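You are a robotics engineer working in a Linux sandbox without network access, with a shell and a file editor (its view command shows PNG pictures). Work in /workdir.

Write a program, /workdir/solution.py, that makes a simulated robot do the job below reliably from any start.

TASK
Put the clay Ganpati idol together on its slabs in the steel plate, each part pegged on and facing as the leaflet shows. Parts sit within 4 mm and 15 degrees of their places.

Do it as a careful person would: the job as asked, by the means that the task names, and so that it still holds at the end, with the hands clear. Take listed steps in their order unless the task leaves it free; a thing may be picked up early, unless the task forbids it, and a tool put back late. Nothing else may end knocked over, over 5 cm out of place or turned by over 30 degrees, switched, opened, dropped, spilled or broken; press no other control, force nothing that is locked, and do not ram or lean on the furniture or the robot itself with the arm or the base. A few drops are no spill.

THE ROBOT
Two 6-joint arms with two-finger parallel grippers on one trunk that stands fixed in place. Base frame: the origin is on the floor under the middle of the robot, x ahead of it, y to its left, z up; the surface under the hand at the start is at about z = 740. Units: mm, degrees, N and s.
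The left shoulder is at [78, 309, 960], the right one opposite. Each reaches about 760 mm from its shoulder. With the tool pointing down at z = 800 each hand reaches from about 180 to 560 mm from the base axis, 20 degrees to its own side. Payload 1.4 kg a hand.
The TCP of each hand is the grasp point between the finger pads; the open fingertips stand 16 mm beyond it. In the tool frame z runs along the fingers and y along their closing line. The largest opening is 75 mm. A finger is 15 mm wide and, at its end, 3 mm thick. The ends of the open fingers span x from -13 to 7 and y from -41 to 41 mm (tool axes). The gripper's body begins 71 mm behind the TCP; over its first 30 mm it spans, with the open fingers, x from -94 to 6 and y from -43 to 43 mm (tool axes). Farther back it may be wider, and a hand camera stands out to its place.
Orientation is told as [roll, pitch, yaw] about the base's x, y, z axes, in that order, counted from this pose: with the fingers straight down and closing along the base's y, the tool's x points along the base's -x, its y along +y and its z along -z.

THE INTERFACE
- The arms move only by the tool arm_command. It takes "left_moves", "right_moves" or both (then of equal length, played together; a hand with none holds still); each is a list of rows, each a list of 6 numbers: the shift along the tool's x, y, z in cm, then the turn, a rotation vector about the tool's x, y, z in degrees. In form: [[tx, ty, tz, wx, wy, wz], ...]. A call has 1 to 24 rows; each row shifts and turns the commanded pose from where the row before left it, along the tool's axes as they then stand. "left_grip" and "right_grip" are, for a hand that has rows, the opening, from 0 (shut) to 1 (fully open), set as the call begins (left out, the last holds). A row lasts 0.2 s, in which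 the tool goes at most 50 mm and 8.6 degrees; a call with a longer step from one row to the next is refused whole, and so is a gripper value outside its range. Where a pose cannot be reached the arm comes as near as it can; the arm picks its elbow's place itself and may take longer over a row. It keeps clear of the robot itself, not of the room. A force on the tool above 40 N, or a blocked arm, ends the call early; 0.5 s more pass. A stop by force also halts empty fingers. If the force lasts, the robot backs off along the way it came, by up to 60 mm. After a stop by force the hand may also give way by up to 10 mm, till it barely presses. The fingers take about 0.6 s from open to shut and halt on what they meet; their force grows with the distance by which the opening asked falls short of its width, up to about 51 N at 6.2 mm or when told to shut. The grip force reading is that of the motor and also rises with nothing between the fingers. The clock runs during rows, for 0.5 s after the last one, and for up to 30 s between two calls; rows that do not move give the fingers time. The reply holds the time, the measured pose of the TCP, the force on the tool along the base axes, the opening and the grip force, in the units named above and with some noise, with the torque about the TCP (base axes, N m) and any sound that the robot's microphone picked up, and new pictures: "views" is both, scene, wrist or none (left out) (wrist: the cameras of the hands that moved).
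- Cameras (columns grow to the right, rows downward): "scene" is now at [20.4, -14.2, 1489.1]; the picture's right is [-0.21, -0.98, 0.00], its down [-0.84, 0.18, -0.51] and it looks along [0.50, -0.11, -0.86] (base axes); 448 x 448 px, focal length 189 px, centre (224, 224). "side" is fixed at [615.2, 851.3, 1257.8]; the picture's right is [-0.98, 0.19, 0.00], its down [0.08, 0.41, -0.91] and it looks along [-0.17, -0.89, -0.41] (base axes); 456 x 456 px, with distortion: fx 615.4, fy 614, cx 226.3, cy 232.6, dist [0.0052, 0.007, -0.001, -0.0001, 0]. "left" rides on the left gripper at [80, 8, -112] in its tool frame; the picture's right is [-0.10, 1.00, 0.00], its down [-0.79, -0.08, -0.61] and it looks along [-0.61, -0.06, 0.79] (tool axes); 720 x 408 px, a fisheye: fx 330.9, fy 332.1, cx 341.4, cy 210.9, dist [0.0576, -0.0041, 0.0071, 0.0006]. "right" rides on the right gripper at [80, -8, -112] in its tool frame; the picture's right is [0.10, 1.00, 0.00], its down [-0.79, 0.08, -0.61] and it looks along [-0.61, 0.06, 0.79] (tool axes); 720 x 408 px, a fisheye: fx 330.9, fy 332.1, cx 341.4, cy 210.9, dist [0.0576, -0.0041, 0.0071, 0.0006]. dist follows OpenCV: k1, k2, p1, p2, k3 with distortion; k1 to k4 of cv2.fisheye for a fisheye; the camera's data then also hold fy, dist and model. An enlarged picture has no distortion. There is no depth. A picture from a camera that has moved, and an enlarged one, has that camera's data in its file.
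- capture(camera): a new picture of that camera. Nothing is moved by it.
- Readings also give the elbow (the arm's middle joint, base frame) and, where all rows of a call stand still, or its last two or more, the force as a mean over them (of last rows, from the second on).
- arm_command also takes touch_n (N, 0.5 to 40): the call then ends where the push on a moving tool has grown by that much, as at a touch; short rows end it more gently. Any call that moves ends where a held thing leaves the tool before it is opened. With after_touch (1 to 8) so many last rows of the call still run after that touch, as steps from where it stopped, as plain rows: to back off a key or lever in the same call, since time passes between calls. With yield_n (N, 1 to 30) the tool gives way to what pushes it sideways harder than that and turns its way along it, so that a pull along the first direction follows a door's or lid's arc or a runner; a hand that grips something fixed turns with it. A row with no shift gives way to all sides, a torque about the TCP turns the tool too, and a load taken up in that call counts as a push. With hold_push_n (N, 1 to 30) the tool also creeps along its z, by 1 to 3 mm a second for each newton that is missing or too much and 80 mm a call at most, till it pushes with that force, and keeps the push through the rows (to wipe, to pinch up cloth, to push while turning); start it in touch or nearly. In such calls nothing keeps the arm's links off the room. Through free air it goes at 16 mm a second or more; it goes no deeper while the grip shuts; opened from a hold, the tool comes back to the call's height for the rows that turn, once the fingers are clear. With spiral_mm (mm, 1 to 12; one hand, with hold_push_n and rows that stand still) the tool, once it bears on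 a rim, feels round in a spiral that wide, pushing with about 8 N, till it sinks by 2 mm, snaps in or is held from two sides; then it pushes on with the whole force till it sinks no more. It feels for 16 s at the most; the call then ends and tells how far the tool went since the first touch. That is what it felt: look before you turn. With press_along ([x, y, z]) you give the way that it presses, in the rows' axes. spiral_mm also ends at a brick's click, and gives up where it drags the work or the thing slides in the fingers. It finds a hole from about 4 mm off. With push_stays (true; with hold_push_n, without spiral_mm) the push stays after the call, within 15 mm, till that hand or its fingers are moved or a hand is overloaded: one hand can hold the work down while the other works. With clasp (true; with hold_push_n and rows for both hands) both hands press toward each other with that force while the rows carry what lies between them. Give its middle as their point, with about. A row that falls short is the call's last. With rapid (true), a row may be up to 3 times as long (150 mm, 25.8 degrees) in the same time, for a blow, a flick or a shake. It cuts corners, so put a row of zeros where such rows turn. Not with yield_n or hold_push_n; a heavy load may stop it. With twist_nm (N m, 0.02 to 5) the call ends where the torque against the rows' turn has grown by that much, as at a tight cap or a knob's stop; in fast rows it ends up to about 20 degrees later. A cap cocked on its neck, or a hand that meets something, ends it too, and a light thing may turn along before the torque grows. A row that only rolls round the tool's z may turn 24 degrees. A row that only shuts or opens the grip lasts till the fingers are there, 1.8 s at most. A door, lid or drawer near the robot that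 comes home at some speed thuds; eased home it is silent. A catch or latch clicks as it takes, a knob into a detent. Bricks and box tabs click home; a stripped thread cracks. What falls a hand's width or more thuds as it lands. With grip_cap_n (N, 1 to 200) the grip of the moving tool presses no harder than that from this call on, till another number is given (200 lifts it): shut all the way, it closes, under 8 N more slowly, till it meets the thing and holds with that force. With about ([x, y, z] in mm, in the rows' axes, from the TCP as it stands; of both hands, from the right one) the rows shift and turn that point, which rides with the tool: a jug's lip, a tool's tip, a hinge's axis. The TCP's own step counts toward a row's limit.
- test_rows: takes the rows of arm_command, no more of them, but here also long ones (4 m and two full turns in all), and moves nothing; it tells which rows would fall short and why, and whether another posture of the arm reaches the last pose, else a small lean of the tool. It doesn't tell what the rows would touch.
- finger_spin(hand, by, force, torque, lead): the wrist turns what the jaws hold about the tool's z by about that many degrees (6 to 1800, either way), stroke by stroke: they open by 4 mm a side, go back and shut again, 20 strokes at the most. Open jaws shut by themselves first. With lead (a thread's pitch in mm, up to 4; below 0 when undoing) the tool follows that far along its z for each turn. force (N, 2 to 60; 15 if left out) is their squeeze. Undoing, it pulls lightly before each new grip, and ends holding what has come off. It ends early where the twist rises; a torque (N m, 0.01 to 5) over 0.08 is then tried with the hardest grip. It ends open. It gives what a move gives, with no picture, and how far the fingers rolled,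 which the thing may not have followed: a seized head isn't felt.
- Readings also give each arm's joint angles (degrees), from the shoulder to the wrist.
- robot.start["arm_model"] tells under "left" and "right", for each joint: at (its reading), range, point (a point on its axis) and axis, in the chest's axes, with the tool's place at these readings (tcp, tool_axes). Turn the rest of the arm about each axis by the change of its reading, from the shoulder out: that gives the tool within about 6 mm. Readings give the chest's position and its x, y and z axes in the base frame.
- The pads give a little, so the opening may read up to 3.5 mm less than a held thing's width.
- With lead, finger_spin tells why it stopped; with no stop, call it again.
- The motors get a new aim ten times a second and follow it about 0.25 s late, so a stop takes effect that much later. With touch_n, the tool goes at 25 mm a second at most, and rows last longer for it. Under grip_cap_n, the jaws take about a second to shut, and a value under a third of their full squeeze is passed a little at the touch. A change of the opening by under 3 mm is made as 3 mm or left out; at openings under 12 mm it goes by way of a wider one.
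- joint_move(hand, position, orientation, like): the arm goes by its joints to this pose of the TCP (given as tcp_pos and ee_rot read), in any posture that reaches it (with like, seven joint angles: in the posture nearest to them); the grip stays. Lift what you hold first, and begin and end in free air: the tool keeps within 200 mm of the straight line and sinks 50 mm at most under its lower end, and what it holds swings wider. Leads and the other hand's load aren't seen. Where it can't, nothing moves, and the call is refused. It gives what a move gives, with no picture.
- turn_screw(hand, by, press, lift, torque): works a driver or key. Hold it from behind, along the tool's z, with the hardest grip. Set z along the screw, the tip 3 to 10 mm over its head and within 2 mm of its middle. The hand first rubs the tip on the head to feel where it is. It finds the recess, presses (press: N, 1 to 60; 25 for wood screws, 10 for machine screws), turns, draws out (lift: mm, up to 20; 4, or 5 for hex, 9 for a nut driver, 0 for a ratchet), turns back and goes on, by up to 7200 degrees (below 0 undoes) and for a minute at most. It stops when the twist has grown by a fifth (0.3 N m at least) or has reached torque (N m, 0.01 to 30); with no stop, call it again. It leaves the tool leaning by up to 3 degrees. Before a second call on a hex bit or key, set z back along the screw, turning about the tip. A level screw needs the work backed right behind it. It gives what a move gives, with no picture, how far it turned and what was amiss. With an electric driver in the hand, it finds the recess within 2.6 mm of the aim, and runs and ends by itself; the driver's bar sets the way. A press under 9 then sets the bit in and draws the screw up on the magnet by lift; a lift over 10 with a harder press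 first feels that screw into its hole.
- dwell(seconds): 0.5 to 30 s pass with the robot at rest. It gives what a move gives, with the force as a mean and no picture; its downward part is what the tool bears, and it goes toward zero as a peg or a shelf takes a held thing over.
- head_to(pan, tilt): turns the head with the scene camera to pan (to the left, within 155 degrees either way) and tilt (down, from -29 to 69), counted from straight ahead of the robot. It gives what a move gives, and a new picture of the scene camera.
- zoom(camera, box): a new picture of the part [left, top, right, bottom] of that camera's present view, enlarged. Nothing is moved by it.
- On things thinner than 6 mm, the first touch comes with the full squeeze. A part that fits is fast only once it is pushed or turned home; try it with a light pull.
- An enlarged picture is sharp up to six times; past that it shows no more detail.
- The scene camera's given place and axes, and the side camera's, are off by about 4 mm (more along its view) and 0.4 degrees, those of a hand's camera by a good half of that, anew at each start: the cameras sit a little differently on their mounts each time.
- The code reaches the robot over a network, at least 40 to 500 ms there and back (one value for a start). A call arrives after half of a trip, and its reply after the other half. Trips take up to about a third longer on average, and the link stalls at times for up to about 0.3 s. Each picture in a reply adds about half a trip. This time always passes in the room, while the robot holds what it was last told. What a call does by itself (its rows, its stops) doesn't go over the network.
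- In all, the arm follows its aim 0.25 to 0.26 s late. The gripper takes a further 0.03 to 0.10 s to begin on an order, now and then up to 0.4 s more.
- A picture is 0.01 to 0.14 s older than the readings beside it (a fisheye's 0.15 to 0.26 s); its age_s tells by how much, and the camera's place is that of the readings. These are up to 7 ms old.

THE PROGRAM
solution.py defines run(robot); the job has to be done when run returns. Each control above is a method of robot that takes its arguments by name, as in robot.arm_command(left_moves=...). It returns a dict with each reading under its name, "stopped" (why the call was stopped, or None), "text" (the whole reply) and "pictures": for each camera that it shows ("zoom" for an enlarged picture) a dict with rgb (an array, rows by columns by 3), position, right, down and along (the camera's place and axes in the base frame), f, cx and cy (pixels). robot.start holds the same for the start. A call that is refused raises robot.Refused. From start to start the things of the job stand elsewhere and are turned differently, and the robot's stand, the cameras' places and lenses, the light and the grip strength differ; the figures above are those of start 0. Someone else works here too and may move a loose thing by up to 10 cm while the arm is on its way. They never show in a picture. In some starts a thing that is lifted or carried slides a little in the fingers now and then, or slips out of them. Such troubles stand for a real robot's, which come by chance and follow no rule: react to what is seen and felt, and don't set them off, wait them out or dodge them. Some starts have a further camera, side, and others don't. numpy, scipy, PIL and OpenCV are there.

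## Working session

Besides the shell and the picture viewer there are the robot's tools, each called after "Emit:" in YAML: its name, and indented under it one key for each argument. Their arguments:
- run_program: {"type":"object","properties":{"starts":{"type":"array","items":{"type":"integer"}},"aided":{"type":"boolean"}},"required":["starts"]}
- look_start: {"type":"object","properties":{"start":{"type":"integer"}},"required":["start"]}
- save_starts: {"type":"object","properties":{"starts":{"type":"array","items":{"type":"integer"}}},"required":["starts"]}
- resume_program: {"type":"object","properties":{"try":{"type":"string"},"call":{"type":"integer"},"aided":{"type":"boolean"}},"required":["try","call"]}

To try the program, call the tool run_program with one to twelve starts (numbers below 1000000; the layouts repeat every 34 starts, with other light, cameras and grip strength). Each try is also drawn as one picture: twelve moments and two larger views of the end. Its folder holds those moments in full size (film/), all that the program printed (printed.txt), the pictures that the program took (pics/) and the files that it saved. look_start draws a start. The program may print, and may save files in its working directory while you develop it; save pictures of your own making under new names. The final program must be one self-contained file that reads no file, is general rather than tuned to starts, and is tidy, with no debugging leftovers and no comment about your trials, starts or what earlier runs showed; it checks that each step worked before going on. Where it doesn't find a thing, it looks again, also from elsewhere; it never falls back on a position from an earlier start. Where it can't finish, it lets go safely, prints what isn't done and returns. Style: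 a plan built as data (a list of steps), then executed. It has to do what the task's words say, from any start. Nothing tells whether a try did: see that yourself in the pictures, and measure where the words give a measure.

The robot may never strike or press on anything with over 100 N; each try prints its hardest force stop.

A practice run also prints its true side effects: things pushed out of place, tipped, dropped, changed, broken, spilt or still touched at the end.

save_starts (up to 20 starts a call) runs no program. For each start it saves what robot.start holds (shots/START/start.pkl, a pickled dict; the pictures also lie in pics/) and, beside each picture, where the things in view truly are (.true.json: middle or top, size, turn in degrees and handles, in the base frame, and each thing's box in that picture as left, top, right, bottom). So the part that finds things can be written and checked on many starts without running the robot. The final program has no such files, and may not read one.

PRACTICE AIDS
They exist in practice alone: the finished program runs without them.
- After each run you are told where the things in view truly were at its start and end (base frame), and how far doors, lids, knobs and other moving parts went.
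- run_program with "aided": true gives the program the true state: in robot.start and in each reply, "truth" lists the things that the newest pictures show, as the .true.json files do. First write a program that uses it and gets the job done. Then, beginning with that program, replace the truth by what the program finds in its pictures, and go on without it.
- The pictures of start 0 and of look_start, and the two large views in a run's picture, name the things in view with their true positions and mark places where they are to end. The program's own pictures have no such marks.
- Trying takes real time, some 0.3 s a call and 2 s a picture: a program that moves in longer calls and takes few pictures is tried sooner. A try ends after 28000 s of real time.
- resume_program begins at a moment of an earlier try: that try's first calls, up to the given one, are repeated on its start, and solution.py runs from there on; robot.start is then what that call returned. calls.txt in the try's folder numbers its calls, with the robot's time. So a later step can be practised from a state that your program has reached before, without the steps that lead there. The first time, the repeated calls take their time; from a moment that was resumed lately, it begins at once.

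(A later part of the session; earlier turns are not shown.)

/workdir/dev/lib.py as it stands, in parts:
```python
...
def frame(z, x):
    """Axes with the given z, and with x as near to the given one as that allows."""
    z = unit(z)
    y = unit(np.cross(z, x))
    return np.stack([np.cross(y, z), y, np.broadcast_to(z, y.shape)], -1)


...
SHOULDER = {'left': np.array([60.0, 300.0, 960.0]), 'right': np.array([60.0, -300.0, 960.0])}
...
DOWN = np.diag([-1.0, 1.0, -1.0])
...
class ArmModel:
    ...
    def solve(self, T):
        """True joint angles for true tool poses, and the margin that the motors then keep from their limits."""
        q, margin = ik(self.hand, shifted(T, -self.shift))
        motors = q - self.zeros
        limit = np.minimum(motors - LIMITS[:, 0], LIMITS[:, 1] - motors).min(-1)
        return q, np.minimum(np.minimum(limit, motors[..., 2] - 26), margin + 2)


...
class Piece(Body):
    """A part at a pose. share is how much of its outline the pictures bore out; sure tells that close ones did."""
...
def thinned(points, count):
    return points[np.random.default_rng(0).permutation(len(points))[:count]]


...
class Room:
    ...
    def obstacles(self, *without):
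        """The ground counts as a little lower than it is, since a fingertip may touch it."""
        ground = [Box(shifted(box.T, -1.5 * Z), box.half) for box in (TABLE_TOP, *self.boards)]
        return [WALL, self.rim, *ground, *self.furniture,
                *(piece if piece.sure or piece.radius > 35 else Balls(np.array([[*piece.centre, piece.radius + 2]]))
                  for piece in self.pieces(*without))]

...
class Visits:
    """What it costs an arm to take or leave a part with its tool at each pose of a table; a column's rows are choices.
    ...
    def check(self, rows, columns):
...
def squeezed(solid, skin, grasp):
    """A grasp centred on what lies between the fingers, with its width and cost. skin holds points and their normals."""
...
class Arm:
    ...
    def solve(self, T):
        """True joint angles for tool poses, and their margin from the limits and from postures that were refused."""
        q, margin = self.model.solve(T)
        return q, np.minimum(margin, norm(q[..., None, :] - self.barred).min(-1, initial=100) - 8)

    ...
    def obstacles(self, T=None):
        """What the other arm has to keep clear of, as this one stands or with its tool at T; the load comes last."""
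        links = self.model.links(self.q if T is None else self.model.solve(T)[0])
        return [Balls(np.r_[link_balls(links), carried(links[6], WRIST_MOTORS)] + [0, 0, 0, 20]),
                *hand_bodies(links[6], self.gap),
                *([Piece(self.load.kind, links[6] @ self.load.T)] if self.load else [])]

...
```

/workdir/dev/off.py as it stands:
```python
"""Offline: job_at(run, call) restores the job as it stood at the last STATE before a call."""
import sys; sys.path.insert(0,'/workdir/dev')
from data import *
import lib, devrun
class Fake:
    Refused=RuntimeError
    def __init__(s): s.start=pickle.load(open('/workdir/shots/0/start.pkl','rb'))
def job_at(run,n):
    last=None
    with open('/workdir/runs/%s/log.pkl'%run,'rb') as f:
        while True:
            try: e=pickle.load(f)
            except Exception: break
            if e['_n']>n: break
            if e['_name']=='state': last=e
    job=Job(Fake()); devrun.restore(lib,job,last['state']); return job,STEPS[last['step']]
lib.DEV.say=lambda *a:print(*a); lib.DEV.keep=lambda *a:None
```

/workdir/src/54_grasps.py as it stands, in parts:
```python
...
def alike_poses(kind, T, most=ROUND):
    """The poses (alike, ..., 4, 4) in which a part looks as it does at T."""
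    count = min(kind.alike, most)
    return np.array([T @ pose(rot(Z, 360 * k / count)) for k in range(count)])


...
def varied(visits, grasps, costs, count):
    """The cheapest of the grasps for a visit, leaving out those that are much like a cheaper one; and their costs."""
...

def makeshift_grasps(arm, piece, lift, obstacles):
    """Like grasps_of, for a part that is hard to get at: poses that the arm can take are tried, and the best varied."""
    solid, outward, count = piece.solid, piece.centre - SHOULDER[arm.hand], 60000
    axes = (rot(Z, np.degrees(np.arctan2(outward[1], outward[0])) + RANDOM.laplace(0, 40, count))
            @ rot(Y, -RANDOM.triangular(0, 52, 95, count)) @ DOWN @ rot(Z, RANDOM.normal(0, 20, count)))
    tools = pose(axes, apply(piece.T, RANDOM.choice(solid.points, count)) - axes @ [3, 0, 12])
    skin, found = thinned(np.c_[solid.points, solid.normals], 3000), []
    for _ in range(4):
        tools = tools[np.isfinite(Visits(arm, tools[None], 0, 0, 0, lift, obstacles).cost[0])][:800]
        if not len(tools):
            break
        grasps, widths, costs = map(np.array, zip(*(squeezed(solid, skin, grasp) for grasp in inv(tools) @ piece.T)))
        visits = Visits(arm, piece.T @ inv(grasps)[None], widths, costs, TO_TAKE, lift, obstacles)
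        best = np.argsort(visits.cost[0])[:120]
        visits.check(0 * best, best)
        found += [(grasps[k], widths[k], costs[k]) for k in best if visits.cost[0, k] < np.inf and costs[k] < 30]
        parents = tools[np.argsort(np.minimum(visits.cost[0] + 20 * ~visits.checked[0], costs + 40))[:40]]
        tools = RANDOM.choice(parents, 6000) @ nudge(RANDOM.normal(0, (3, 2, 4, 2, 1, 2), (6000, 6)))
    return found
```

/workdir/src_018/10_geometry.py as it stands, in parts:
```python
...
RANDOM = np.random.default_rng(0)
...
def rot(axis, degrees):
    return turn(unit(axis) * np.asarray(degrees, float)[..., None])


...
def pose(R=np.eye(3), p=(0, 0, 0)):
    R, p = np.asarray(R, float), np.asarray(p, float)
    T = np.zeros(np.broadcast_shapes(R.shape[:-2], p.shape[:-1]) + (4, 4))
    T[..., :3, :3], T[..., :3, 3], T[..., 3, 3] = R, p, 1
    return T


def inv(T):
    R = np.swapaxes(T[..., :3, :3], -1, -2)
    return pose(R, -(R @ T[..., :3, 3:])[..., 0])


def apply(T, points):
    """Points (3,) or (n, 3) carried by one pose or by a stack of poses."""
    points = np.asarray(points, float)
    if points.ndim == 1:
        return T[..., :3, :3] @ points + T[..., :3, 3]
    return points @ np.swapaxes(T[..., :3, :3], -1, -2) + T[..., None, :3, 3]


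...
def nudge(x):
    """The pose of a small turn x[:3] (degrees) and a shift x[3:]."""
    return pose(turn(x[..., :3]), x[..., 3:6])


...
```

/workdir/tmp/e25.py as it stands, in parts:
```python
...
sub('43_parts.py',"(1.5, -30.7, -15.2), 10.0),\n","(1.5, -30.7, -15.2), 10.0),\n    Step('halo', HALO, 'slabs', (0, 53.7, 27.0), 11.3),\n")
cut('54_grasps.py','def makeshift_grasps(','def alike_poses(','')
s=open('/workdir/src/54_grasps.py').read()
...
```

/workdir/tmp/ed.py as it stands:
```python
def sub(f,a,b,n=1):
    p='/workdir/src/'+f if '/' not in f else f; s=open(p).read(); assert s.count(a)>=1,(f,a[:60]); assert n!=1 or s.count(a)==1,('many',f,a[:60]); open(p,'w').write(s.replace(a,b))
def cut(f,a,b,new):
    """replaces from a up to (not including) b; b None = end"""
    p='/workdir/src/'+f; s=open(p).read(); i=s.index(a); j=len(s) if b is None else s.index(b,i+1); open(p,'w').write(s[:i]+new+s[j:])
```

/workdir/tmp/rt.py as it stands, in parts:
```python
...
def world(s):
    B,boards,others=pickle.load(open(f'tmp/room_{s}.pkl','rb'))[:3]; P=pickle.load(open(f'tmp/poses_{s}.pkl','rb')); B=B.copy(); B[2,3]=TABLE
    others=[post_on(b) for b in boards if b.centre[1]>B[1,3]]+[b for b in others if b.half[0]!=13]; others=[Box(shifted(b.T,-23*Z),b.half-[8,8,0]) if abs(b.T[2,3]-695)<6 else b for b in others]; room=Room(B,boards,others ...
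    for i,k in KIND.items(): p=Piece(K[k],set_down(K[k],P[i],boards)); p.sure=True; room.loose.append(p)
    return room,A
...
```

```bash
cd /workdir && cat src/62_routes.py && cat tmp/rt2.py
```

```text
# ======================================================================== how a part gets to its place

LIFT = 45 * Z
EASY = 7.0


@dataclass
class Route:
    """What to do with a part held in one of some grasps: 'seat' it, 'rest' it or 'pass' it on, with the tool at a pose.

    To pass it, the other hand takes it in the grasp given by onward, at a width."""
    cost: float
    grasp: int
    action: str
    tool: np.ndarray
    onward: np.ndarray = None
    width: float = 0.0


def seat_choices(kind, seat):
    """The poses (n, 1, 4, 4) in which a part can go onto its peg, and their costs.

    The halo stands farthest off; it may lean forward till it is let go."""
    if kind is HALO:
        leans = np.array([[0], [1.5], [3]])
        return seat @ pose(rot(X, leans), kind.hole) @ pose(p=np.negative(kind.hole)), 3 * leans
    seats = alike_poses(kind, seat)[:, None]
    return seats, np.minimum(angle(seats[..., :3, 1], seat[:3, 1]) / 4, 5) * (kind is BELLY)


class Planner:
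    """Weighs the ways to bring a piece to the seat of a step: at once, by way of the table, or from hand to hand.

    The grasps that were tried before cost more, and so does a change of grasp with each of them.
    With keep_off, the piece is only to be put aside, clear of those bodies."""

    def __init__(self, arms, room, step, piece, tried, keep_off=None):
        self.arms, self.room, self.piece, self.kind, self.keep_off = arms, room, piece, step.kind, keep_off
        self.step, self.lift = step, LIFT[2] * room.way_out(piece)
        self.lying, self.obstacles, self.finals = room.resting(piece), room.obstacles(piece), {}
        self.detour = 2.0 + 2 * len(tried)
        nearest = min(arms, key=lambda arm: norm(piece.centre - SHOULDER[arm.hand]))
        grasps = grasps_of(step.kind, piece.T[2, :3])
        grasps += makeshift_grasps(nearest, Piece(step.kind, self.lying), self.lift, self.obstacles)
        self.grasps, self.widths, self.costs = map(np.array, zip(*grasps))
        for grasp in tried:
            self.costs += 4 * np.any([resemble(self.grasps, alike) for alike in alike_poses(step.kind, grasp)], 0)
        self.seats, self.seat_costs = seat_choices(step.kind, room.seat(step))
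        self.way_out = -(step.length + 25) * room.seat(step)[:3, :3] @ step.kind.way_in
        self.placings = {arm: Visits(arm, self.seats @ inv(self.grasps), self.widths, self.seat_costs, TO_LEAVE,
                                     self.way_out, self.obstacles, slack=11) for arm in arms}

    def picks(self, arm, obstacles):
        tools = alike_poses(self.kind, self.lying)[:, None] @ inv(self.grasps)
        return Visits(arm, tools, self.widths, 0, TO_TAKE, self.lift, obstacles)

    def final_grasps(self, arm):
        if arm not in self.finals:
            self.finals[arm] = varied(self.placings[arm], self.grasps, self.costs, 70)
        return self.finals[arm]

    def first_grasp(self):
        """The arm that is to take the piece where it lies, the piece's pose in its tool and the width there, or None."""
        picks = {arm: self.picks(arm, self.obstacles) for arm in self.arms}
        options = [(cost, arm, grasp) for arm in self.arms if self.keep_off is None
                   for grasp, cost in zip(*cheapest([picks[arm], self.placings[arm]], 1, self.costs))]
        log('direct', [(round(cost, 1), arm.hand) for cost, arm, _ in options])  # dev
        if min((cost for cost, _, _ in options), default=np.inf) > EASY + self.detour:
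            for arm in self.arms:
                chosen, costs = varied(picks[arm], self.grasps, self.costs, 70)
                routes = self.detours(arm, self.grasps[chosen], self.widths[chosen], costs) if len(chosen) else []
                options += [(route.cost, arm, chosen[route.grasp]) for route in routes]
                log('detours', arm.hand, len(chosen), [(round(route.cost, 1), route.action) for route in routes])  # dev
        if options:
            _, arm, grasp = min(options, key=lambda option: option[0])
            return arm, inv(picks[arm].best(grasp)) @ self.lying, self.widths[grasp]
        return None

    def hindrance(self):
        """The loose part that keeps the hands from this piece, and the bodies of the arm that would take it; or None."""
        near = [other for other in self.room.loose if 0 < norm(other.centre - self.piece.centre) < 280]
        for arm in self.arms:
            picks = self.picks(arm, self.room.obstacles(self.piece, *near))
            options = []
            for grasp, cost in zip(*cheapest([picks], 20, self.costs)):
                q = arm.solve(backed(picks.best(grasp), np.array([0, 18, STAND_OFF])))[0]
                blocking = [other for other in near if arm.leeway(q, self.widths[grasp] + TO_TAKE, [other]).min() < 1]
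                if blocking:
                    options.append((cost + 10 * len(blocking), blocking[0], arm.obstacles(picks.best(grasp))))
            if options:
                return min(options, key=lambda option: option[0])[1:]
        return None

    def onward(self, arm):
        """The best route for the piece as the arm holds it. If that is not known for sure, it has to be set down."""
        G, width = arm.load.T[None], np.array([arm.gap + 1.5])
        placing = Visits(arm, self.seats @ inv(G), width, self.seat_costs, TO_LEAVE, self.way_out, self.obstacles, 1.5)
        routes = [Route(cost, 0, 'seat', placing.best(0)) for cost in cheapest([placing])[1] if self.keep_off is None]
        if not arm.load.sure:
            routes = list(self.by_table(arm, G, width, np.zeros(1), 1.5))
        elif not routes or routes[0].cost > EASY + self.detour:
            routes += self.detours(arm, G, width, np.zeros(1), 1.5)
        log('onward', [(round(route.cost, 1), route.action) for route in routes])  # dev
        return min(routes, key=lambda route: route.cost, default=None)

    def detours(self, arm, grasps, widths, costs, grace=0.0):
        routes = list(self.by_table(arm, grasps, widths, costs, grace))
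        return routes + list(self.by_hand(arm, grasps, widths, costs, grace) if self.keep_off is None else [])

    def rests(self):
        """Poses in which the piece can be left at the free spots: upright, or as it lay."""
        solid, boards, yaws = self.kind.solid, self.room.boards, rot(Z, np.arange(0, 360, 30))
        axes = [] if self.kind is TRUNK else list(yaws[:max(12 // self.kind.alike, 1)])
        if self.lying[2, 2] < 0.75 or self.kind is TRUNK:
            axes += list(yaws @ self.lying[:3, :3])
        rests = np.reshape([set_down(self.kind, pose(R, spot - R @ solid.centre), boards)
                            for spot in self.room.free_spots(self.piece, self.keep_off or []) for R in axes], (-1, 4, 4))
        balls = carried(rests, balls_round(solid, 6))
        standing = [*self.room.furniture, self.room.rim, *self.room.pieces(self.piece), *(self.keep_off or [])]
        return rests[(clearance(standing, balls) > 8) & (np.ptp(level_at(boards, balls[..., :3]), axis=1) == 0)]

    def by_table(self, arm, grasps, widths, costs, grace):
        """Routes to a rest from which an arm can seat the piece, and at a high cost one to any rest."""
        def visits(arm, grasps, widths, costs, turns):
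            tools = turns[:, None] @ inv(grasps)[:, None]
            return Visits(arm, tools.reshape(-1, len(rests), 4, 4), np.tile(widths, len(turns))[:, None],
                          np.tile(costs, len(turns))[:, None], TO_TAKE, LIFT, self.obstacles, grace)

        rests = self.rests()
        if len(rests):
            upright, turns = rests[:, 2, 2] > 0.99, alike_poses(self.kind, rests, 12)
            leave = visits(arm, grasps, widths, costs, np.where(upright[:, None, None], turns, rests))
            ring = rests[:, None, :3, 3] + 55 * bearing(np.arange(0, 360, 30), 0)
            cramped = (np.ptp(level_at(self.room.boards, ring), axis=1) > 0) | self.room.in_plate(ring).any(1)
            base = self.detour + 1.5 * cramped + (6 + 4 * cramped) * (upright & (self.kind in (EAR, HALO)))
            options = [cheapest([leave], 1, base + 30 + abs(rests[:, 1, 3]) / 50)]
            for taker in self.arms:
                chosen, onward = (a[:240 // (2 + len(turns))] for a in self.final_grasps(taker))
                if len(chosen):
                    options.append(cheapest([leave, visits(taker, self.grasps[chosen], self.widths[chosen], onward, turns)],
                                            1, base))
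            for columns, totals in options:
                for k, cost in zip(columns, totals):
                    yield Route(cost, leave.cost[:, k].argmin() % len(grasps), 'rest', leave.best(k))

    def by_hand(self, giver, grasps, widths, costs, grace):
        chosen, onward = self.final_grasps(giver.other)
        others, other_widths = self.grasps[chosen], self.widths[chosen]
        total = self.detour + 2 + costs[:, None] + onward
        total[angle(grasps[:, None, 2, :3], others[:, 2, :3]) < 70] = np.inf
        taker = np.concatenate([carried(inv(others), balls) for balls in
                                (finger_balls(other_widths), finger_balls(other_widths + TO_TAKE), wrist_balls(False))], 1)
        for row, G, width in zip(total, grasps, widths):
            apart = np.flatnonzero(np.isfinite(row))
            gaps = clearance(hand_bodies(inv(G), width) + hand_bodies(inv(G), width + TO_TAKE)[1:], taker[apart], 10)
            row[apart] += crowding(gaps - 2 + grace)
        for _ in range(12):
            if not np.isfinite(total).any():
                break
            i, j = np.unravel_index(total.argmin(), total.shape)
            for cost, tool in self.meetings(giver, grasps[i], others[j]):
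                yield Route(total[i, j] + cost, i, 'pass', tool, others[j], other_widths[j])
                return
            total[np.outer(angle(grasps[:, 2, :3], grasps[i, 2, :3]) < 20, angle(others[:, 2, :3], others[j, 2, :3]) < 20)] = np.inf

    def meetings(self, giver, grasp, other):
        """Poses of the giver's tool at which the other hand can take the piece, with their costs; the best first."""
        places = RANDOM.uniform((self.room.base[0, 3] - 140, -200, 850), (520, 220, 960), (5000, 3))
        poses = pose(Rotation.random(len(places), RANDOM).as_matrix(), places)
        tools = {giver: poses @ inv(grasp), giver.other: poses @ inv(other)}
        margin = np.min([arm.solve(backed(T, back))[1] for arm, T in tools.items() for back in (0, STAND_OFF)], 0)
        costs = 12 / np.maximum(margin, 1) + self.room.in_plate(places, 20) + (places[:, 2] - 850) / 200
        for k in np.argsort(costs + 100 * (margin < 6))[:min((margin >= 6).sum(), 25)]:
            postures = {arm: arm.solve(backed(T[k], np.array([0, STAND_OFF])))[0] for arm, T in tools.items()}
            if all(arm.allowed(q).all() and arm.leeway(q, 50, self.obstacles + arm.other.obstacles(tools[arm.other][k])[:1],
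                                                       False).min() > 8 for arm, q in postures.items()):
                yield costs[k], tools[giver][k]
from rt import *
import resource
def do(A,room,st,p,keep=None,depth=0):
    L=[]; DEV.say=lambda *a:L.append(a); P=Planner(A,room,st,p,[],keep); f=P.first_grasp(); o=''
    if f is None:
        h=P.hindrance()
        if h is None or depth>1: return 'FAIL'
        o='[%s:%s]'%(h[0].kind.shape.__name__[:5],do(A,room,[s for s in PLAN if s.kind is h[0].kind][0],h[0],h[1],depth+1))
        return o if 'FAIL' in o else o+do(A,room,st,p,keep,depth+1)
    arm,G,w=f; b=min([(c,'' if a[0]=='direct' else x[0]) for a in L for c,x in a[-1]]); o='%s%.0f%s'%(arm.hand[0].upper(),*b)
    if b[0]>30 or keep is not None:
        arm.load=Piece(p.kind,G); arm.gap=w-1.5; r=P.onward(arm); arm.load=None; arm.gap=75
        if r.action=='rest':
            p.T=r.tool@G
            if keep is None: o+='>'+(do(A,room,st,p,None,depth+1) if depth<2 else 'FAIL')
    return o
ONLY=os.environ.get("ONLY","").split(",")
for s in map(int,sys.argv[1:]):
    room,A=world(s); out=[]; t=time.process_time()
    for st in PLAN:
        c=[p for p in room.loose if p.kind is st.kind]; p=min(c,key=lambda p:norm(p.centre-room.seat(st)[:3,3]))
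        if ONLY==[""] or st.kind.shape.__name__ in ONLY: out.append(st.kind.shape.__name__[:4]+":"+do(A,room,st,p))
        room.loose.remove(p); p.T=room.seat(st); room.seated[st.name]=p
    print(s,'%.0fs %dMB'%(time.process_time()-t,resource.getrusage(0).ru_maxrss/1024),*out,flush=True)
```

```bash
cd /workdir && cat > tmp/e1.py <<'EOF'
from ed import *
f='54_grasps.py'
cut(f,'def makeshift_grasps','    skin, found = thinned(np.c_','''def makeshift_grasps(arm, piece, usual, lift, obstacles):
    """Like grasps_of, for a part that is hard to get at: poses that the arm can take are tried, and the best varied.

    The first ones are the usual grasps set askew, and poses that point away from the shoulder."""
    solid, outward, count = piece.solid, piece.centre - SHOULDER[arm.hand], 40000
    spread = RANDOM.choice([0.3, 1], count)
    axes = (rot(Z, np.degrees(np.arctan2(outward[1], outward[0])) + spread * RANDOM.laplace(0, 40, count))
            @ rot(Y, spread * RANDOM.triangular(-43, 0, 52, count) - 52) @ DOWN @ rot(Z, RANDOM.normal(0, 20, count)))
    tools = RANDOM.permutation(np.r_[
        pose(axes, apply(piece.T, RANDOM.choice(solid.points, count)) - axes @ [3, 0, 12]),
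        RANDOM.choice(alike_poses(piece.kind, piece.T), count) @ inv(RANDOM.choice(usual, count))
        @ nudge(RANDOM.normal(0, (10, 6, 10, 2, 1, 3), (count, 6)))])
''')
f='62_routes.py'
sub(f,"makeshift_grasps(nearest, Piece(step.kind, self.lying), self.lift, self.obstacles)","makeshift_grasps(nearest, Piece(step.kind, self.lying), [grasp for grasp, _, _ in grasps],\n                                   self.lift, self.obstacles)")
EOF
cat tmp/ed.py; cd tmp && python e1.py && cd .. && python build.py && sed -n '/def makeshift_grasps/,$p' src/54_grasps.py && grep -n "def nudge" -A6 src/10_geometry.py
```

```text
def sub(f,a,b,n=1):
    p='/workdir/src/'+f if '/' not in f else f; s=open(p).read(); assert s.count(a)>=1,(f,a[:60]); assert n!=1 or s.count(a)==1,('many',f,a[:60]); open(p,'w').write(s.replace(a,b))
def cut(f,a,b,new):
    """replaces from a up to (not including) b; b None = end"""
    p='/workdir/src/'+f; s=open(p).read(); i=s.index(a); j=len(s) if b is None else s.index(b,i+1); open(p,'w').write(s[:i]+new+s[j:])
def makeshift_grasps(arm, piece, usual, lift, obstacles):
    """Like grasps_of, for a part that is hard to get at: poses that the arm can take are tried, and the best varied.

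    The first ones are the usual grasps set askew, and poses that point away from the shoulder."""
    solid, outward, count = piece.solid, piece.centre - SHOULDER[arm.hand], 40000
    spread = RANDOM.choice([0.3, 1], count)
    axes = (rot(Z, np.degrees(np.arctan2(outward[1], outward[0])) + spread * RANDOM.laplace(0, 40, count))
            @ rot(Y, spread * RANDOM.triangular(-43, 0, 52, count) - 52) @ DOWN @ rot(Z, RANDOM.normal(0, 20, count)))
    tools = RANDOM.permutation(np.r_[
        pose(axes, apply(piece.T, RANDOM.choice(solid.points, count)) - axes @ [3, 0, 12]),
        RANDOM.choice(alike_poses(piece.kind, piece.T), count) @ inv(RANDOM.choice(usual, count))
        @ nudge(RANDOM.normal(0, (10, 6, 10, 2, 1, 3), (count, 6)))])
    skin, found = thinned(np.c_[solid.points, solid.normals], 3000), []
    for _ in range(4):
        tools = tools[np.isfinite(Visits(arm, tools[None], 0, 0, 0, lift, obstacles).cost[0])][:800]
        if not len(tools):
            break
        grasps, widths, costs = map(np.array, zip(*(squeezed(solid, skin, grasp) for grasp in inv(tools) @ piece.T)))
        visits = Visits(arm, piece.T @ inv(grasps)[None], widths, costs, TO_TAKE, lift, obstacles)
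        best = np.argsort(visits.cost[0])[:120]
        visits.check(0 * best, best)
        found += [(grasps[k], widths[k], costs[k]) for k in best if visits.cost[0, k] < np.inf and costs[k] < 30]
        parents = tools[np.argsort(np.minimum(visits.cost[0] + 20 * ~visits.checked[0], costs + 40))[:40]]
        tools = RANDOM.choice(parents, 6000) @ nudge(RANDOM.normal(0, (3, 2, 4, 2, 1, 2), (6000, 6)))
    return found
97:def nudge(x):
98-    """The pose of a small turn x[:3] (degrees) and a shift x[3:]."""
99-    return pose(turn(x[..., :3]), x[..., 3:6])
100-
101-
102-def frame(z, x):
103-    """Axes with the given z, and with x as near to the given one as that allows."""
```

```bash
cd /workdir && (time ONLY=halo,crown python tmp/rt2.py 3 1 17) 2>&1 | tail -8 & cd /workdir; (ONLY=halo,crown python tmp/rt2.py 15 19 7) 2>&1 | tail; wait
```

```text
15 16s 236MB crow:R6 halo:R24r
19 13s 236MB crow:R7 halo:R18r
7 12s 236MB crow:R7 halo:R26r
3 22s 236MB crow:R24 halo:R47r>R30
1 14s 236MB crow:[halo:FAIL] halo:FAIL
17 11s 236MB crow:R6 halo:FAIL

real	0m58.995s
user	0m56.275s
sys	0m0.333s
```

```bash
cd /workdir && cat tmp/hl.py && cat tmp/rt.py && cat src/43_parts.py && sed -n '/def halo/,/^def /p' src/42_shapes.py
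```

```text
from rt import *
from dg import diag
np.set_printoptions(precision=1,suppress=True,linewidth=200)
for s in map(int,sys.argv[1:]):
    room,A=world(s)
    for st in PLAN[:-1]:
        c=[p for p in room.loose if p.kind is st.kind]; p=min(c,key=lambda p:norm(p.centre-room.seat(st)[:3,3])); room.loose.remove(p); p.T=room.seat(st); room.seated[st.name]=p
    st=PLAN[-1]; p=room.loose[0]; P=Planner(A,room,st,p,[]); print(s,'halo at',p.T[:3,3],'y',p.T[:3,1],'seat',room.seat(st)[:3,3],len(P.grasps))
    pk=P.picks(A[1],P.obstacles); diag(pk,P,room,'pick R')
    for a in A: diag(P.placings[a],P,room,'place '+a.hand)
    g,c=cheapest([pk,P.placings[A[1]]],2,P.costs)
    for j,t in zip(g,c): G=inv(P.grasps[j]); print('   direct %.1f g%.1f pick %.1f place %.1f'%(t,P.costs[j],pk.cost[:,j].min(),P.placings[A[1]].cost[:,j].min()),'tcp',G[:3,3],'y',G[:3,1],'z',G[:3,2],'w%.0f'%P.widths[j])
from sv2 import *
class Fake:
    def __init__(s): s.start=pickle.load(open('shots/0/start.pkl','rb'))
def world(s):
    B,boards,others=pickle.load(open(f'tmp/room_{s}.pkl','rb'))[:3]; P=pickle.load(open(f'tmp/poses_{s}.pkl','rb')); B=B.copy(); B[2,3]=TABLE
    others=[post_on(b) for b in boards if b.centre[1]>B[1,3]]+[b for b in others if b.half[0]!=13]; others=[Box(shifted(b.T,-23*Z),b.half-[8,8,0]) if abs(b.T[2,3]-695)<6 else b for b in others]; room=Room(B,boards,others); r=Fake(); A=[Arm(r,h) for h in HANDS]; A[0].other,A[1].other=A[1],A[0]
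    for i,k in KIND.items(): p=Piece(K[k],set_down(K[k],P[i],boards)); p.sure=True; room.loose.append(p)
    return room,A
if __name__=='__main__':
  for s in map(int,sys.argv[1:]):
    room,A=world(s); print('start',s,room.base[:2,3])
    for st in PLAN:
        L=[]; DEV.say=lambda *a:L.append(' '.join(map(str,a)).replace('np.float64','').replace("'",'').replace('(','').replace(')',''))
        c=[p for p in room.loose if p.kind is st.kind]; p=min(c,key=lambda p:norm(p.centre-room.seat(st)[:3,3])); t=time.process_time()
        try:
            arm,G,w=Planner(A,room,st,p).first_grasp(p.T); o='%s w%.0f tilt%.0f/%.0f'%(arm.hand,w,angle((p.T@inv(G))[:3,2],-Z),angle(G[2,:3],-Z))
        except Trouble as e: o='FAIL'
        print(' %-8s %.0fs'%(st.name[:8],time.process_time()-t),o,'; '.join(L),flush=True)
        room.loose.remove(p); p.T=room.seat(st); room.seated[st.name]=p
# ======================================================================== the kinds of parts, and their places

@dataclass(frozen=True)
class Kind:
    """A shape within two corners, the place where it takes its peg, and the turns about z that leave it alike."""
    shape: object
    low: tuple
    high: tuple
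    hole: tuple
    alike: int = 1
    way_in: tuple = (0, 0, -1)

    def solid(self):
        return Solid(self.shape, self.low, self.high, float(np.clip(norm(np.subtract(self.high, self.low)) / 140, 0.6, 1.3)))


ROUND = 24
SLABS = Kind(slabs, (-101, -91, 0), (101, 81, 40), (0, 0, 0))
BOLSTER = Kind(bolster, (-26, -13, -11), (26, 13, 12), (0, 0, -9.7), 2)
BELLY = Kind(belly, (-28, -28, -28), (28, 28, 28), (0, 0, -27.8), ROUND)
RIGHT_LEG = Kind(right_leg, (-34, -35, -17), (34, 35, 18), (-14.6, -13, -15.8))
LEFT_LEG = Kind(left_leg, (-34, -35, -17), (34, 35, 18), (14.6, -13, -15.8))
CHEST = Kind(chest, (-41, -23, -21), (41, 22, 22), (0, -0.5, -20.5))
BLESSING_ARM = Kind(blessing_arm, (-13, -32, -24), (12, 32, 25), (1.2, -2.8, -23))
OPEN_ARM = Kind(open_arm, (-10, -44, -24), (15, 41, 25), (1.35, 5, -23))
HEAD = Kind(head, (-23, -27, -27), (23, 27, 27), (0, 2.1, -26.5))
TRUNK = Kind(trunk, (-10, -26, -51), (28, 16, 12), (0, 0, 0), way_in=tuple(bearing(90, -20)))
EAR = Kind(ear, (-22, -8, -22), (23, 8, 23), (-13.6, 0, -22.7))
CROWN = Kind(crown, (-22, -22, -22), (22, 22, 22), (0, 0, -21.5), ROUND)
MOUSE = Kind(mouse, (-21, -11, -10), (22, 11, 12), (2.3, 0.6, -9.2))
MODAK = Kind(modak, (-10, -10, -11), (10, 10, 11), (0, 0, -11.8), ROUND)
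HALO = Kind(halo, (-53, -8, -79), (53, 8, 80), (0, 0, -79))
FINGER = Kind(finger, (-95, 0, -63), (8, 23, 17), (0, 0, 0))
WRIST = Kind(wrist, (-96, -45, -190), (106, 45, -60), (0, 0, 0))


@dataclass(frozen=True)
class Step:
    """A part goes on a peg of another: the peg's foot in that one's axes, its length, and the part's turn on it."""
    name: str
    kind: Kind
    on: str
    peg: tuple
    length: float
    yaw: float = 0.0


PLAN = [
    Step('right bolster', BOLSTER, 'slabs', (-56.4, 43.7, 27.0), 11.0),
    Step('left bolster', BOLSTER, 'slabs', (56.4, 43.7, 27.0), 11.0),
    Step('belly', BELLY, 'slabs', (0, 10.4, 27.0), 11.4),
    Step('right leg', RIGHT_LEG, 'slabs', (-52.4, -25.9, 27.0), 11.6),
    Step('left leg', LEFT_LEG, 'slabs', (52.4, -25.9, 27.0), 11.6),
    Step('mouse', MOUSE, 'slabs', (40.4, -72.3, 14.8), 8.6),
    Step('chest', CHEST, 'belly', (0, 0, 15.0), 12.5),
    Step('blessing arm', BLESSING_ARM, 'right leg', (-14.2, -0.1, 7.1), 10.0),
    Step('open-handed arm', OPEN_ARM, 'left leg', (14.2, -0.1, 7.1), 10.0),
    Step('head', HEAD, 'chest', (0, -0.5, 8.9), 12.4),
    Step('trunk', TRUNK, 'head', (0, -19.4, -10.9), 15.5),
    Step('right ear', EAR, 'chest', (-32.2, 1.5, 8.9), 12.4, 180),
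    Step('left ear', EAR, 'chest', (32.2, 1.5, 8.9), 12.4),
    Step('crown', CROWN, 'head', (0, 2.1, 15.0), 11.0),
    Step('modak', MODAK, 'open-handed arm', (1.5, -30.7, -15.2), 10.0),
    Step('halo', HALO, 'slabs', (0, 53.7, 27.0), 11.3),
]
STEPS = {step.name: step for step in PLAN}
def halo(p):
    p = mirror(p, X)
    disc = rounded(3, np.hypot(p[..., 0], p[..., 2] - 27.6) - 52.1, abs(p[..., 1] - 0.4) - 5.1)
    stem = outline(p[..., 0], p[..., 2], [(-30, -79), (23.8, -79), (24.0, -58.6), (17.2, -15), (-30, -15)])
    return blend(3, disc, rounded(3, stem, abs(p[..., 1]) - 7.6))


def slabs(p):
```

```bash
cd /workdir && cat tmp/dg.py && python tmp/hl.py 1 17 2>&1 | cut -c1-260
```

```text
"""dg.py run call kindname: why a pick fails"""
import sys; sys.path.insert(0,'/workdir/dev')
from off import *
import collections
np.set_printoptions(precision=1,suppress=True,linewidth=200)
def name(o,room):
    if isinstance(o,Piece): return o.kind.shape.__name__+('*' if o in room.seated.values() else '')
    if isinstance(o,Box) and o.half[0]>500 and o.half[1]>1000: return 'table'
    if o in room.furniture: return 'furn%d'%room.furniture.index(o)
    if isinstance(o,Box): return 'board'
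    return type(o).__name__
def diag(V,P,room,label):
    r,c=np.nonzero(np.isfinite(V.cost)); c0=V.cost.copy(); k=np.argsort(c0[r,c]+P.costs[c])[:400]; r,c=r[k],c[k]
    for i in range(0,len(r),50): V.check(r[i:i+50],c[i:i+50])
    ok=np.isfinite(V.cost[r,c]); why=collections.Counter()
    for i,j in list(zip(r[~ok],c[~ok]))[:60]:
        T=V.tools[i,j]; f=carried(T,finger_balls(V.widths[i,j]+V.spare)); w=carried(T,wrist_balls())
        g=[(clearance([o],f),'f:'+name(o,room)) for o in V.obstacles]+[(clearance([o],w)/2-2.2,'w:'+name(o,room)) for o in V.obstacles]
        m=min(g,key=lambda a:a[0]); why[m[1] if m[0]<.3 else 'other']+=1
    print('  ',label,'ik',np.isfinite(c0).sum(),'ok',ok.sum(),dict(why))
    for i,j in sorted(zip(r[ok],c[ok]),key=lambda a:V.cost[a]+P.costs[a[1]])[:2]:
        G=inv(P.grasps[j]); print('      g%.1f p%.1f c%.1f'%(P.costs[j],c0[i,j],V.cost[i,j]-c0[i,j]),'tcp',G[:3,3],'y',G[:3,1],'z',G[:3,2],'w%.0f'%P.widths[j])
if __name__=='__main__':
  for a in sys.argv[1:]:
    run,n=a.split(':'); job,st=job_at(run,int(n)); room=job.room; A=job.rig.arms
    for p in [p for p in room.loose if p.kind is st.kind]:
        P=Planner(A,room,st,p,[]); print(run,st.name,p.centre,'sure',p.sure,'tilt %.0f'%angle(p.T[:3,2],Z),len(P.grasps),'low %.1f'%apply(p.T,p.solid.points)[:,2].min())
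        for arm in sorted(A,key=lambda a:norm(p.centre-SHOULDER[a.hand]))[:1]: diag(P.picks(arm,P.obstacles),P,room,"pick "+arm.hand)
1 halo at [ 634.4 -495.3  831.1] y [ 1.  0. -0.] seat [ 572.  -147.4  846. ] 3347
   pick R ik 0 ok 0 {}
   place left ik 324 ok 275 {'w:ear*': 18, 'w:Balls': 21, 'other': 2, 'f:crown*': 1, 'w:table': 4, 'w:bolster*': 3}
      g0.9 p3.2 c0.7 tcp [-6.8  0.5 31.7] y [0. 1. 0.] z [ 1.  -0.  -0.1] w10
      g2.1 p3.1 c0.3 tcp [-10.8   0.5  32.1] y [0. 1. 0.] z [ 1.  -0.  -0.1] w10
   place right ik 146 ok 98 {'f:crown*': 29, 'f:bolster*': 11, 'w:ear*': 4, 'f:ear*': 4}
      g0.6 p13.1 c0.6 tcp [ 1.5  0.4 29.9] y [0. 1. 0.] z [-0.7  0.  -0.7] w10
      g11.4 p2.6 c0.6 tcp [44.8 -1.5 -4.2] y [ 0.2  0.9 -0.2] z [-0.9  0.1 -0.3] w11
17 halo at [ 635.  -493.8  831. ] y [1. 0. 0.] seat [ 560.2 -146.6  846. ] 3348
   pick R ik 0 ok 0 {}
   place left ik 305 ok 255 {'w:ear*': 19, 'w:Balls': 20, 'other': 6, 'f:crown*': 1, 'w:table': 3, 'w:bolster*': 1}
      g0.9 p3.3 c0.7 tcp [-6.8  0.5 31.7] y [0. 1. 0.] z [ 1.  -0.  -0.1] w10
      g2.2 p3.3 c0.0 tcp [-2.1  0.4 54.5] y [0. 1. 0.] z [ 1.  -0.  -0.1] w10
   place right ik 929 ok 325 {'w:ear*': 25, 'f:bolster*': 18, 'f:crown*': 15, 'f:ear*': 2}
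      g0.6 p1.4 c0.2 tcp [ 1.4  0.4 30.2] y [0. 1. 0.] z [-0.6  0.  -0.8] w10
      g0.6 p1.4 c0.2 tcp [ 1.5  0.4 29.9] y [0. 1. 0.] z [-0.7  0.  -0.7] w10
```

```bash
cd /workdir && cat > tmp/h2.py <<'EOF'
from rt import *
np.set_printoptions(precision=1,suppress=True,linewidth=200)
for s in map(int,sys.argv[1:]):
    room,A=world(s); p=[p for p in room.loose if p.kind is HALO][0]; arm=A[1]; obs=room.obstacles(p)
    n=300000; R=np.random.default_rng(1)
    sw=R.uniform(0,360,n); flip=R.choice([0,180],n)
    base=frame(np.array([0,-1.,0]),np.array([0,0,1.]))
    axes=rot(Z,R.normal(0,14,n))@rot(Y,R.normal(0,10,n))@rot(X,sw)@base@rot(Z,flip)
    pts=apply(p.T,R.choice(p.solid.points,n))
    tools=pose(axes,pts-axes@[3,0,10])
    V=Visits(arm,tools[None],12,0,TO_TAKE,LIFT,obs); ok=np.isfinite(V.cost[0]); T=tools[ok]
    sk=np.degrees(np.arccos(abs(T[:,0,1]))); print(s,'halo',p.T[:3,3],ok.sum())
    o=np.argsort(sk)[:400]; skin=thinned(np.c_[p.solid.points,p.solid.normals],3000)
    m=0
    for k in o:
        G,w,c=squeezed(p.solid,skin,inv(T[k])@p.T)
        if np.isfinite(c):
            V2=Visits(arm,(p.T@inv(G))[None,None],w,0,TO_TAKE,LIFT,obs); V2.check(np.array([0]),np.array([0]))
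            q,mg=arm.solve(T[k])
            print('  skew %.1f'%sk[k],'tcp',T[k,:3,3]-p.T[:3,3],'z',T[k,:3,2],'y',T[k,:3,1],'w%.0f c%.0f'%(w,c),'visit %.1f'%V2.cost[0,0],q,'m%.1f'%mg); m+=1
            if m>14: break
EOF
python tmp/h2.py 1 17 2>&1 | cut -c1-220
```

```text
1 halo [ 634.4 -495.3  831.1] 6149
  skew 4.5 tcp [ 5.1 -6.1 48.3] z [ 0.1 -1.  -0.1] y [1.  0.1 0. ] w14 c117 visit 4.5 [ -4.   68.9  51.5   5.8 -79.9  38.1] m8.1
  skew 5.0 tcp [-5.1  0.2 60.1] z [ 0.1 -1.  -0.1] y [ 1.   0.1 -0. ] w13 c113 visit 5.4 [ -3.5  64.8  55.9   8.3 -79.3  37.3] m8.7
  skew 5.1 tcp [  5.1 -12.5  67.3] z [ 0.1 -1.  -0.1] y [1.  0.1 0. ] w14 c117 visit 5.0 [ -4.4  66.2  59.3 -16.8 -80.1  19.9] m7.9
  skew 5.3 tcp [  3.4 -23.2  71.7] z [ 0.1 -1.  -0.1] y [1.  0.1 0. ] w14 c109 visit 3.9 [ -5.7  64.8  57.7  -7.7 -77.9  25.7] m10.1
  skew 5.8 tcp [-5.1 -7.6 56.2] z [ 0.1 -1.  -0.1] y [ 1.   0.1 -0. ] w15 c117 visit 4.0 [ -4.4  64.3  58.8   1.2 -78.2  32.4] m9.8
  skew 6.2 tcp [ -9.   18.7 -21.1] z [ 0.1 -0.9 -0.3] y [1.  0.1 0.1] w21 c118 visit inf [ -3.5  73.3  45.3  35.9 -69.   67.6] m19.0
  skew 6.2 tcp [ -5.3 -13.   60.4] z [ 0.1 -1.  -0.2] y [1.  0.1 0. ] w15 c117 visit 3.5 [ -5.2  62.6  59.1   5.9 -75.8  38.8] m12.2
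  skew 6.3 tcp [-5.7  0.2  5.7] z [ 0.1 -1.  -0.1] y [1.  0.1 0. ] w16 c118 visit inf [ -3.8  68.7  61.   -2.2 -77.4  37.7] m10.6
  skew 6.3 tcp [-5.8 16.4 40.7] z [ 0.1 -1.  -0.3] y [1.  0.1 0.1] w14 c108 visit inf [ -3.1  67.5  45.9  35.8 -72.4  61.7] m15.6
  skew 6.4 tcp [-5.8  6.2 -5.1] z [ 0.1 -1.  -0.2] y [1.  0.1 0. ] w17 c129 visit inf [ -3.9  70.3  53.2  18.9 -73.2  53. ] m14.8
  skew 6.5 tcp [-5.6  6.7 23.8] z [ 0.1 -1.  -0.1] y [ 1.   0.1 -0. ] w15 c114 visit 4.4 [ -2.9  67.   60.7  -1.2 -78.6  35. ] m9.4
  skew 6.5 tcp [ -9.   18.4 -35.7] z [ 0.1 -0.7 -0.7] y [-1.  -0.1 -0.1] w16 c53 visit inf [  -2.5   84.1   29.6   54.1  -47.1 -101.1] m3.6
  skew 6.7 tcp [-5.8 22.3 62.7] z [ 0.1 -1.  -0.1] y [1.  0.1 0. ] w13 c94 visit 4.2 [ -1.3  62.   61.    5.8 -79.9  40.5] m8.1
  skew 6.7 tcp [-6.  24.5 24.7] z [ 0.1 -1.  -0.2] y [1.  0.1 0.1] w15 c109 visit inf [ -1.8  68.3  50.1  29.  -75.7  61. ] m12.3
  skew 6.9 tcp [-5.5 -4.9 53.4] z [ 0.1 -1.  -0.1] y [1.  0.1 0. ] w16 c117 visit 3.7 [ -4.   62.8  65.9 -13.  -77.9  26.3] m10.1
17 halo [ 635.  -493.8  831. ] 5653
  skew 5.0 tcp [-5.4  0.4 60.1] z [ 0.1 -1.  -0.1] y [ 1.   0.1 -0. ] w14 c113 visit inf [ -3.4  64.9  55.5   9.1 -79.5  38. ] m8.5
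  skew 5.1 tcp [  4.6 -12.4  67.3] z [ 0.1 -1.  -0.1] y [1.  0.1 0. ] w15 c117 visit 6.5 [ -4.3  66.1  59.2 -16.5 -80.3  20.2] m7.7
  skew 5.3 tcp [  2.6 -23.1  71.7] z [ 0.1 -1.  -0.1] y [1.  0.1 0. ] w14 c115 visit 4.0 [ -5.6  64.8  57.8  -7.4 -78.1  26.1] m9.9
  skew 5.8 tcp [-5.5 -7.4 56.2] z [ 0.1 -1.  -0.1] y [ 1.   0.1 -0. ] w16 c117 visit inf [ -4.2  64.4  58.6   1.8 -78.4  32.9] m9.6
  skew 6.2 tcp [ -5.8 -12.8  60.5] z [ 0.1 -1.  -0.2] y [1.  0.1 0. ] w16 c117 visit 4.0 [ -5.1  62.7  58.9   6.5 -75.9  39.3] m12.1
  skew 6.7 tcp [-5.9 22.4 62.7] z [ 0.1 -1.  -0.1] y [1.  0.1 0. ] w13 c95 visit 4.4 [ -1.2  62.2  60.5   6.8 -80.   41.2] m8.0
  skew 6.9 tcp [-5.9 -4.8 53.4] z [ 0.1 -1.  -0.1] y [1.  0.1 0. ] w17 c117 visit inf [ -3.9  62.8  65.8 -12.5 -78.1  26.7] m9.9
  skew 7.0 tcp [-6.  20.6 29.9] z [ 0.1 -1.  -0.2] y [1.  0.1 0.1] w15 c108 visit inf [ -2.2  66.7  51.8  26.8 -74.4  57.7] m13.6
  skew 7.0 tcp [-5.  -6.6 81.6] z [ 0.1 -1.  -0.2] y [1.  0.1 0.1] w9 c53 visit inf [ -5.1  64.1  45.2  33.5 -73.   57.5] m15.0
  skew 7.1 tcp [-5.9  4.9 24.3] z [ 0.1 -0.9 -0.5] y [-1.  -0.1 -0.1] w17 c116 visit inf [  -2.2   78.4   36.8   46.3  -60.3 -106.8] m10.8
  skew 7.1 tcp [-5.8 10.7 77. ] z [ 0.1 -1.  -0.1] y [ 1.   0.1 -0. ] w12 c84 visit 3.9 [ -2.4  60.6  61.5   2.1 -78.7  33. ] m9.3
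  skew 7.1 tcp [ 4.  -1.  81.2] z [ 0.1 -1.  -0.1] y [ 1.   0.1 -0. ] w10 c63 visit 3.6 [ -3.6  62.9  55.8   4.6 -77.3  32.3] m10.7
  skew 7.1 tcp [-6.  11.8 56.6] z [ 0.1 -1.  -0.2] y [1.  0.1 0.1] w14 c106 visit 4.2 [ -2.6  63.2  56.7  16.3 -77.4  50.2] m10.6
  skew 7.2 tcp [-6.   6.4 56.5] z [ 0.1 -0.9 -0.3] y [-1.  -0.1 -0. ] w16 c115 visit inf [  -1.7   74.    44.8   36.7  -68.6 -114.3] m3.7
  skew 7.2 tcp [  4.5 -12.7  60.2] z [ 0.1 -1.  -0.1] y [1.  0.1 0.1] w14 c115 visit 5.3 [ -4.7  67.4  50.1  12.2 -78.9  45.8] m9.1
```

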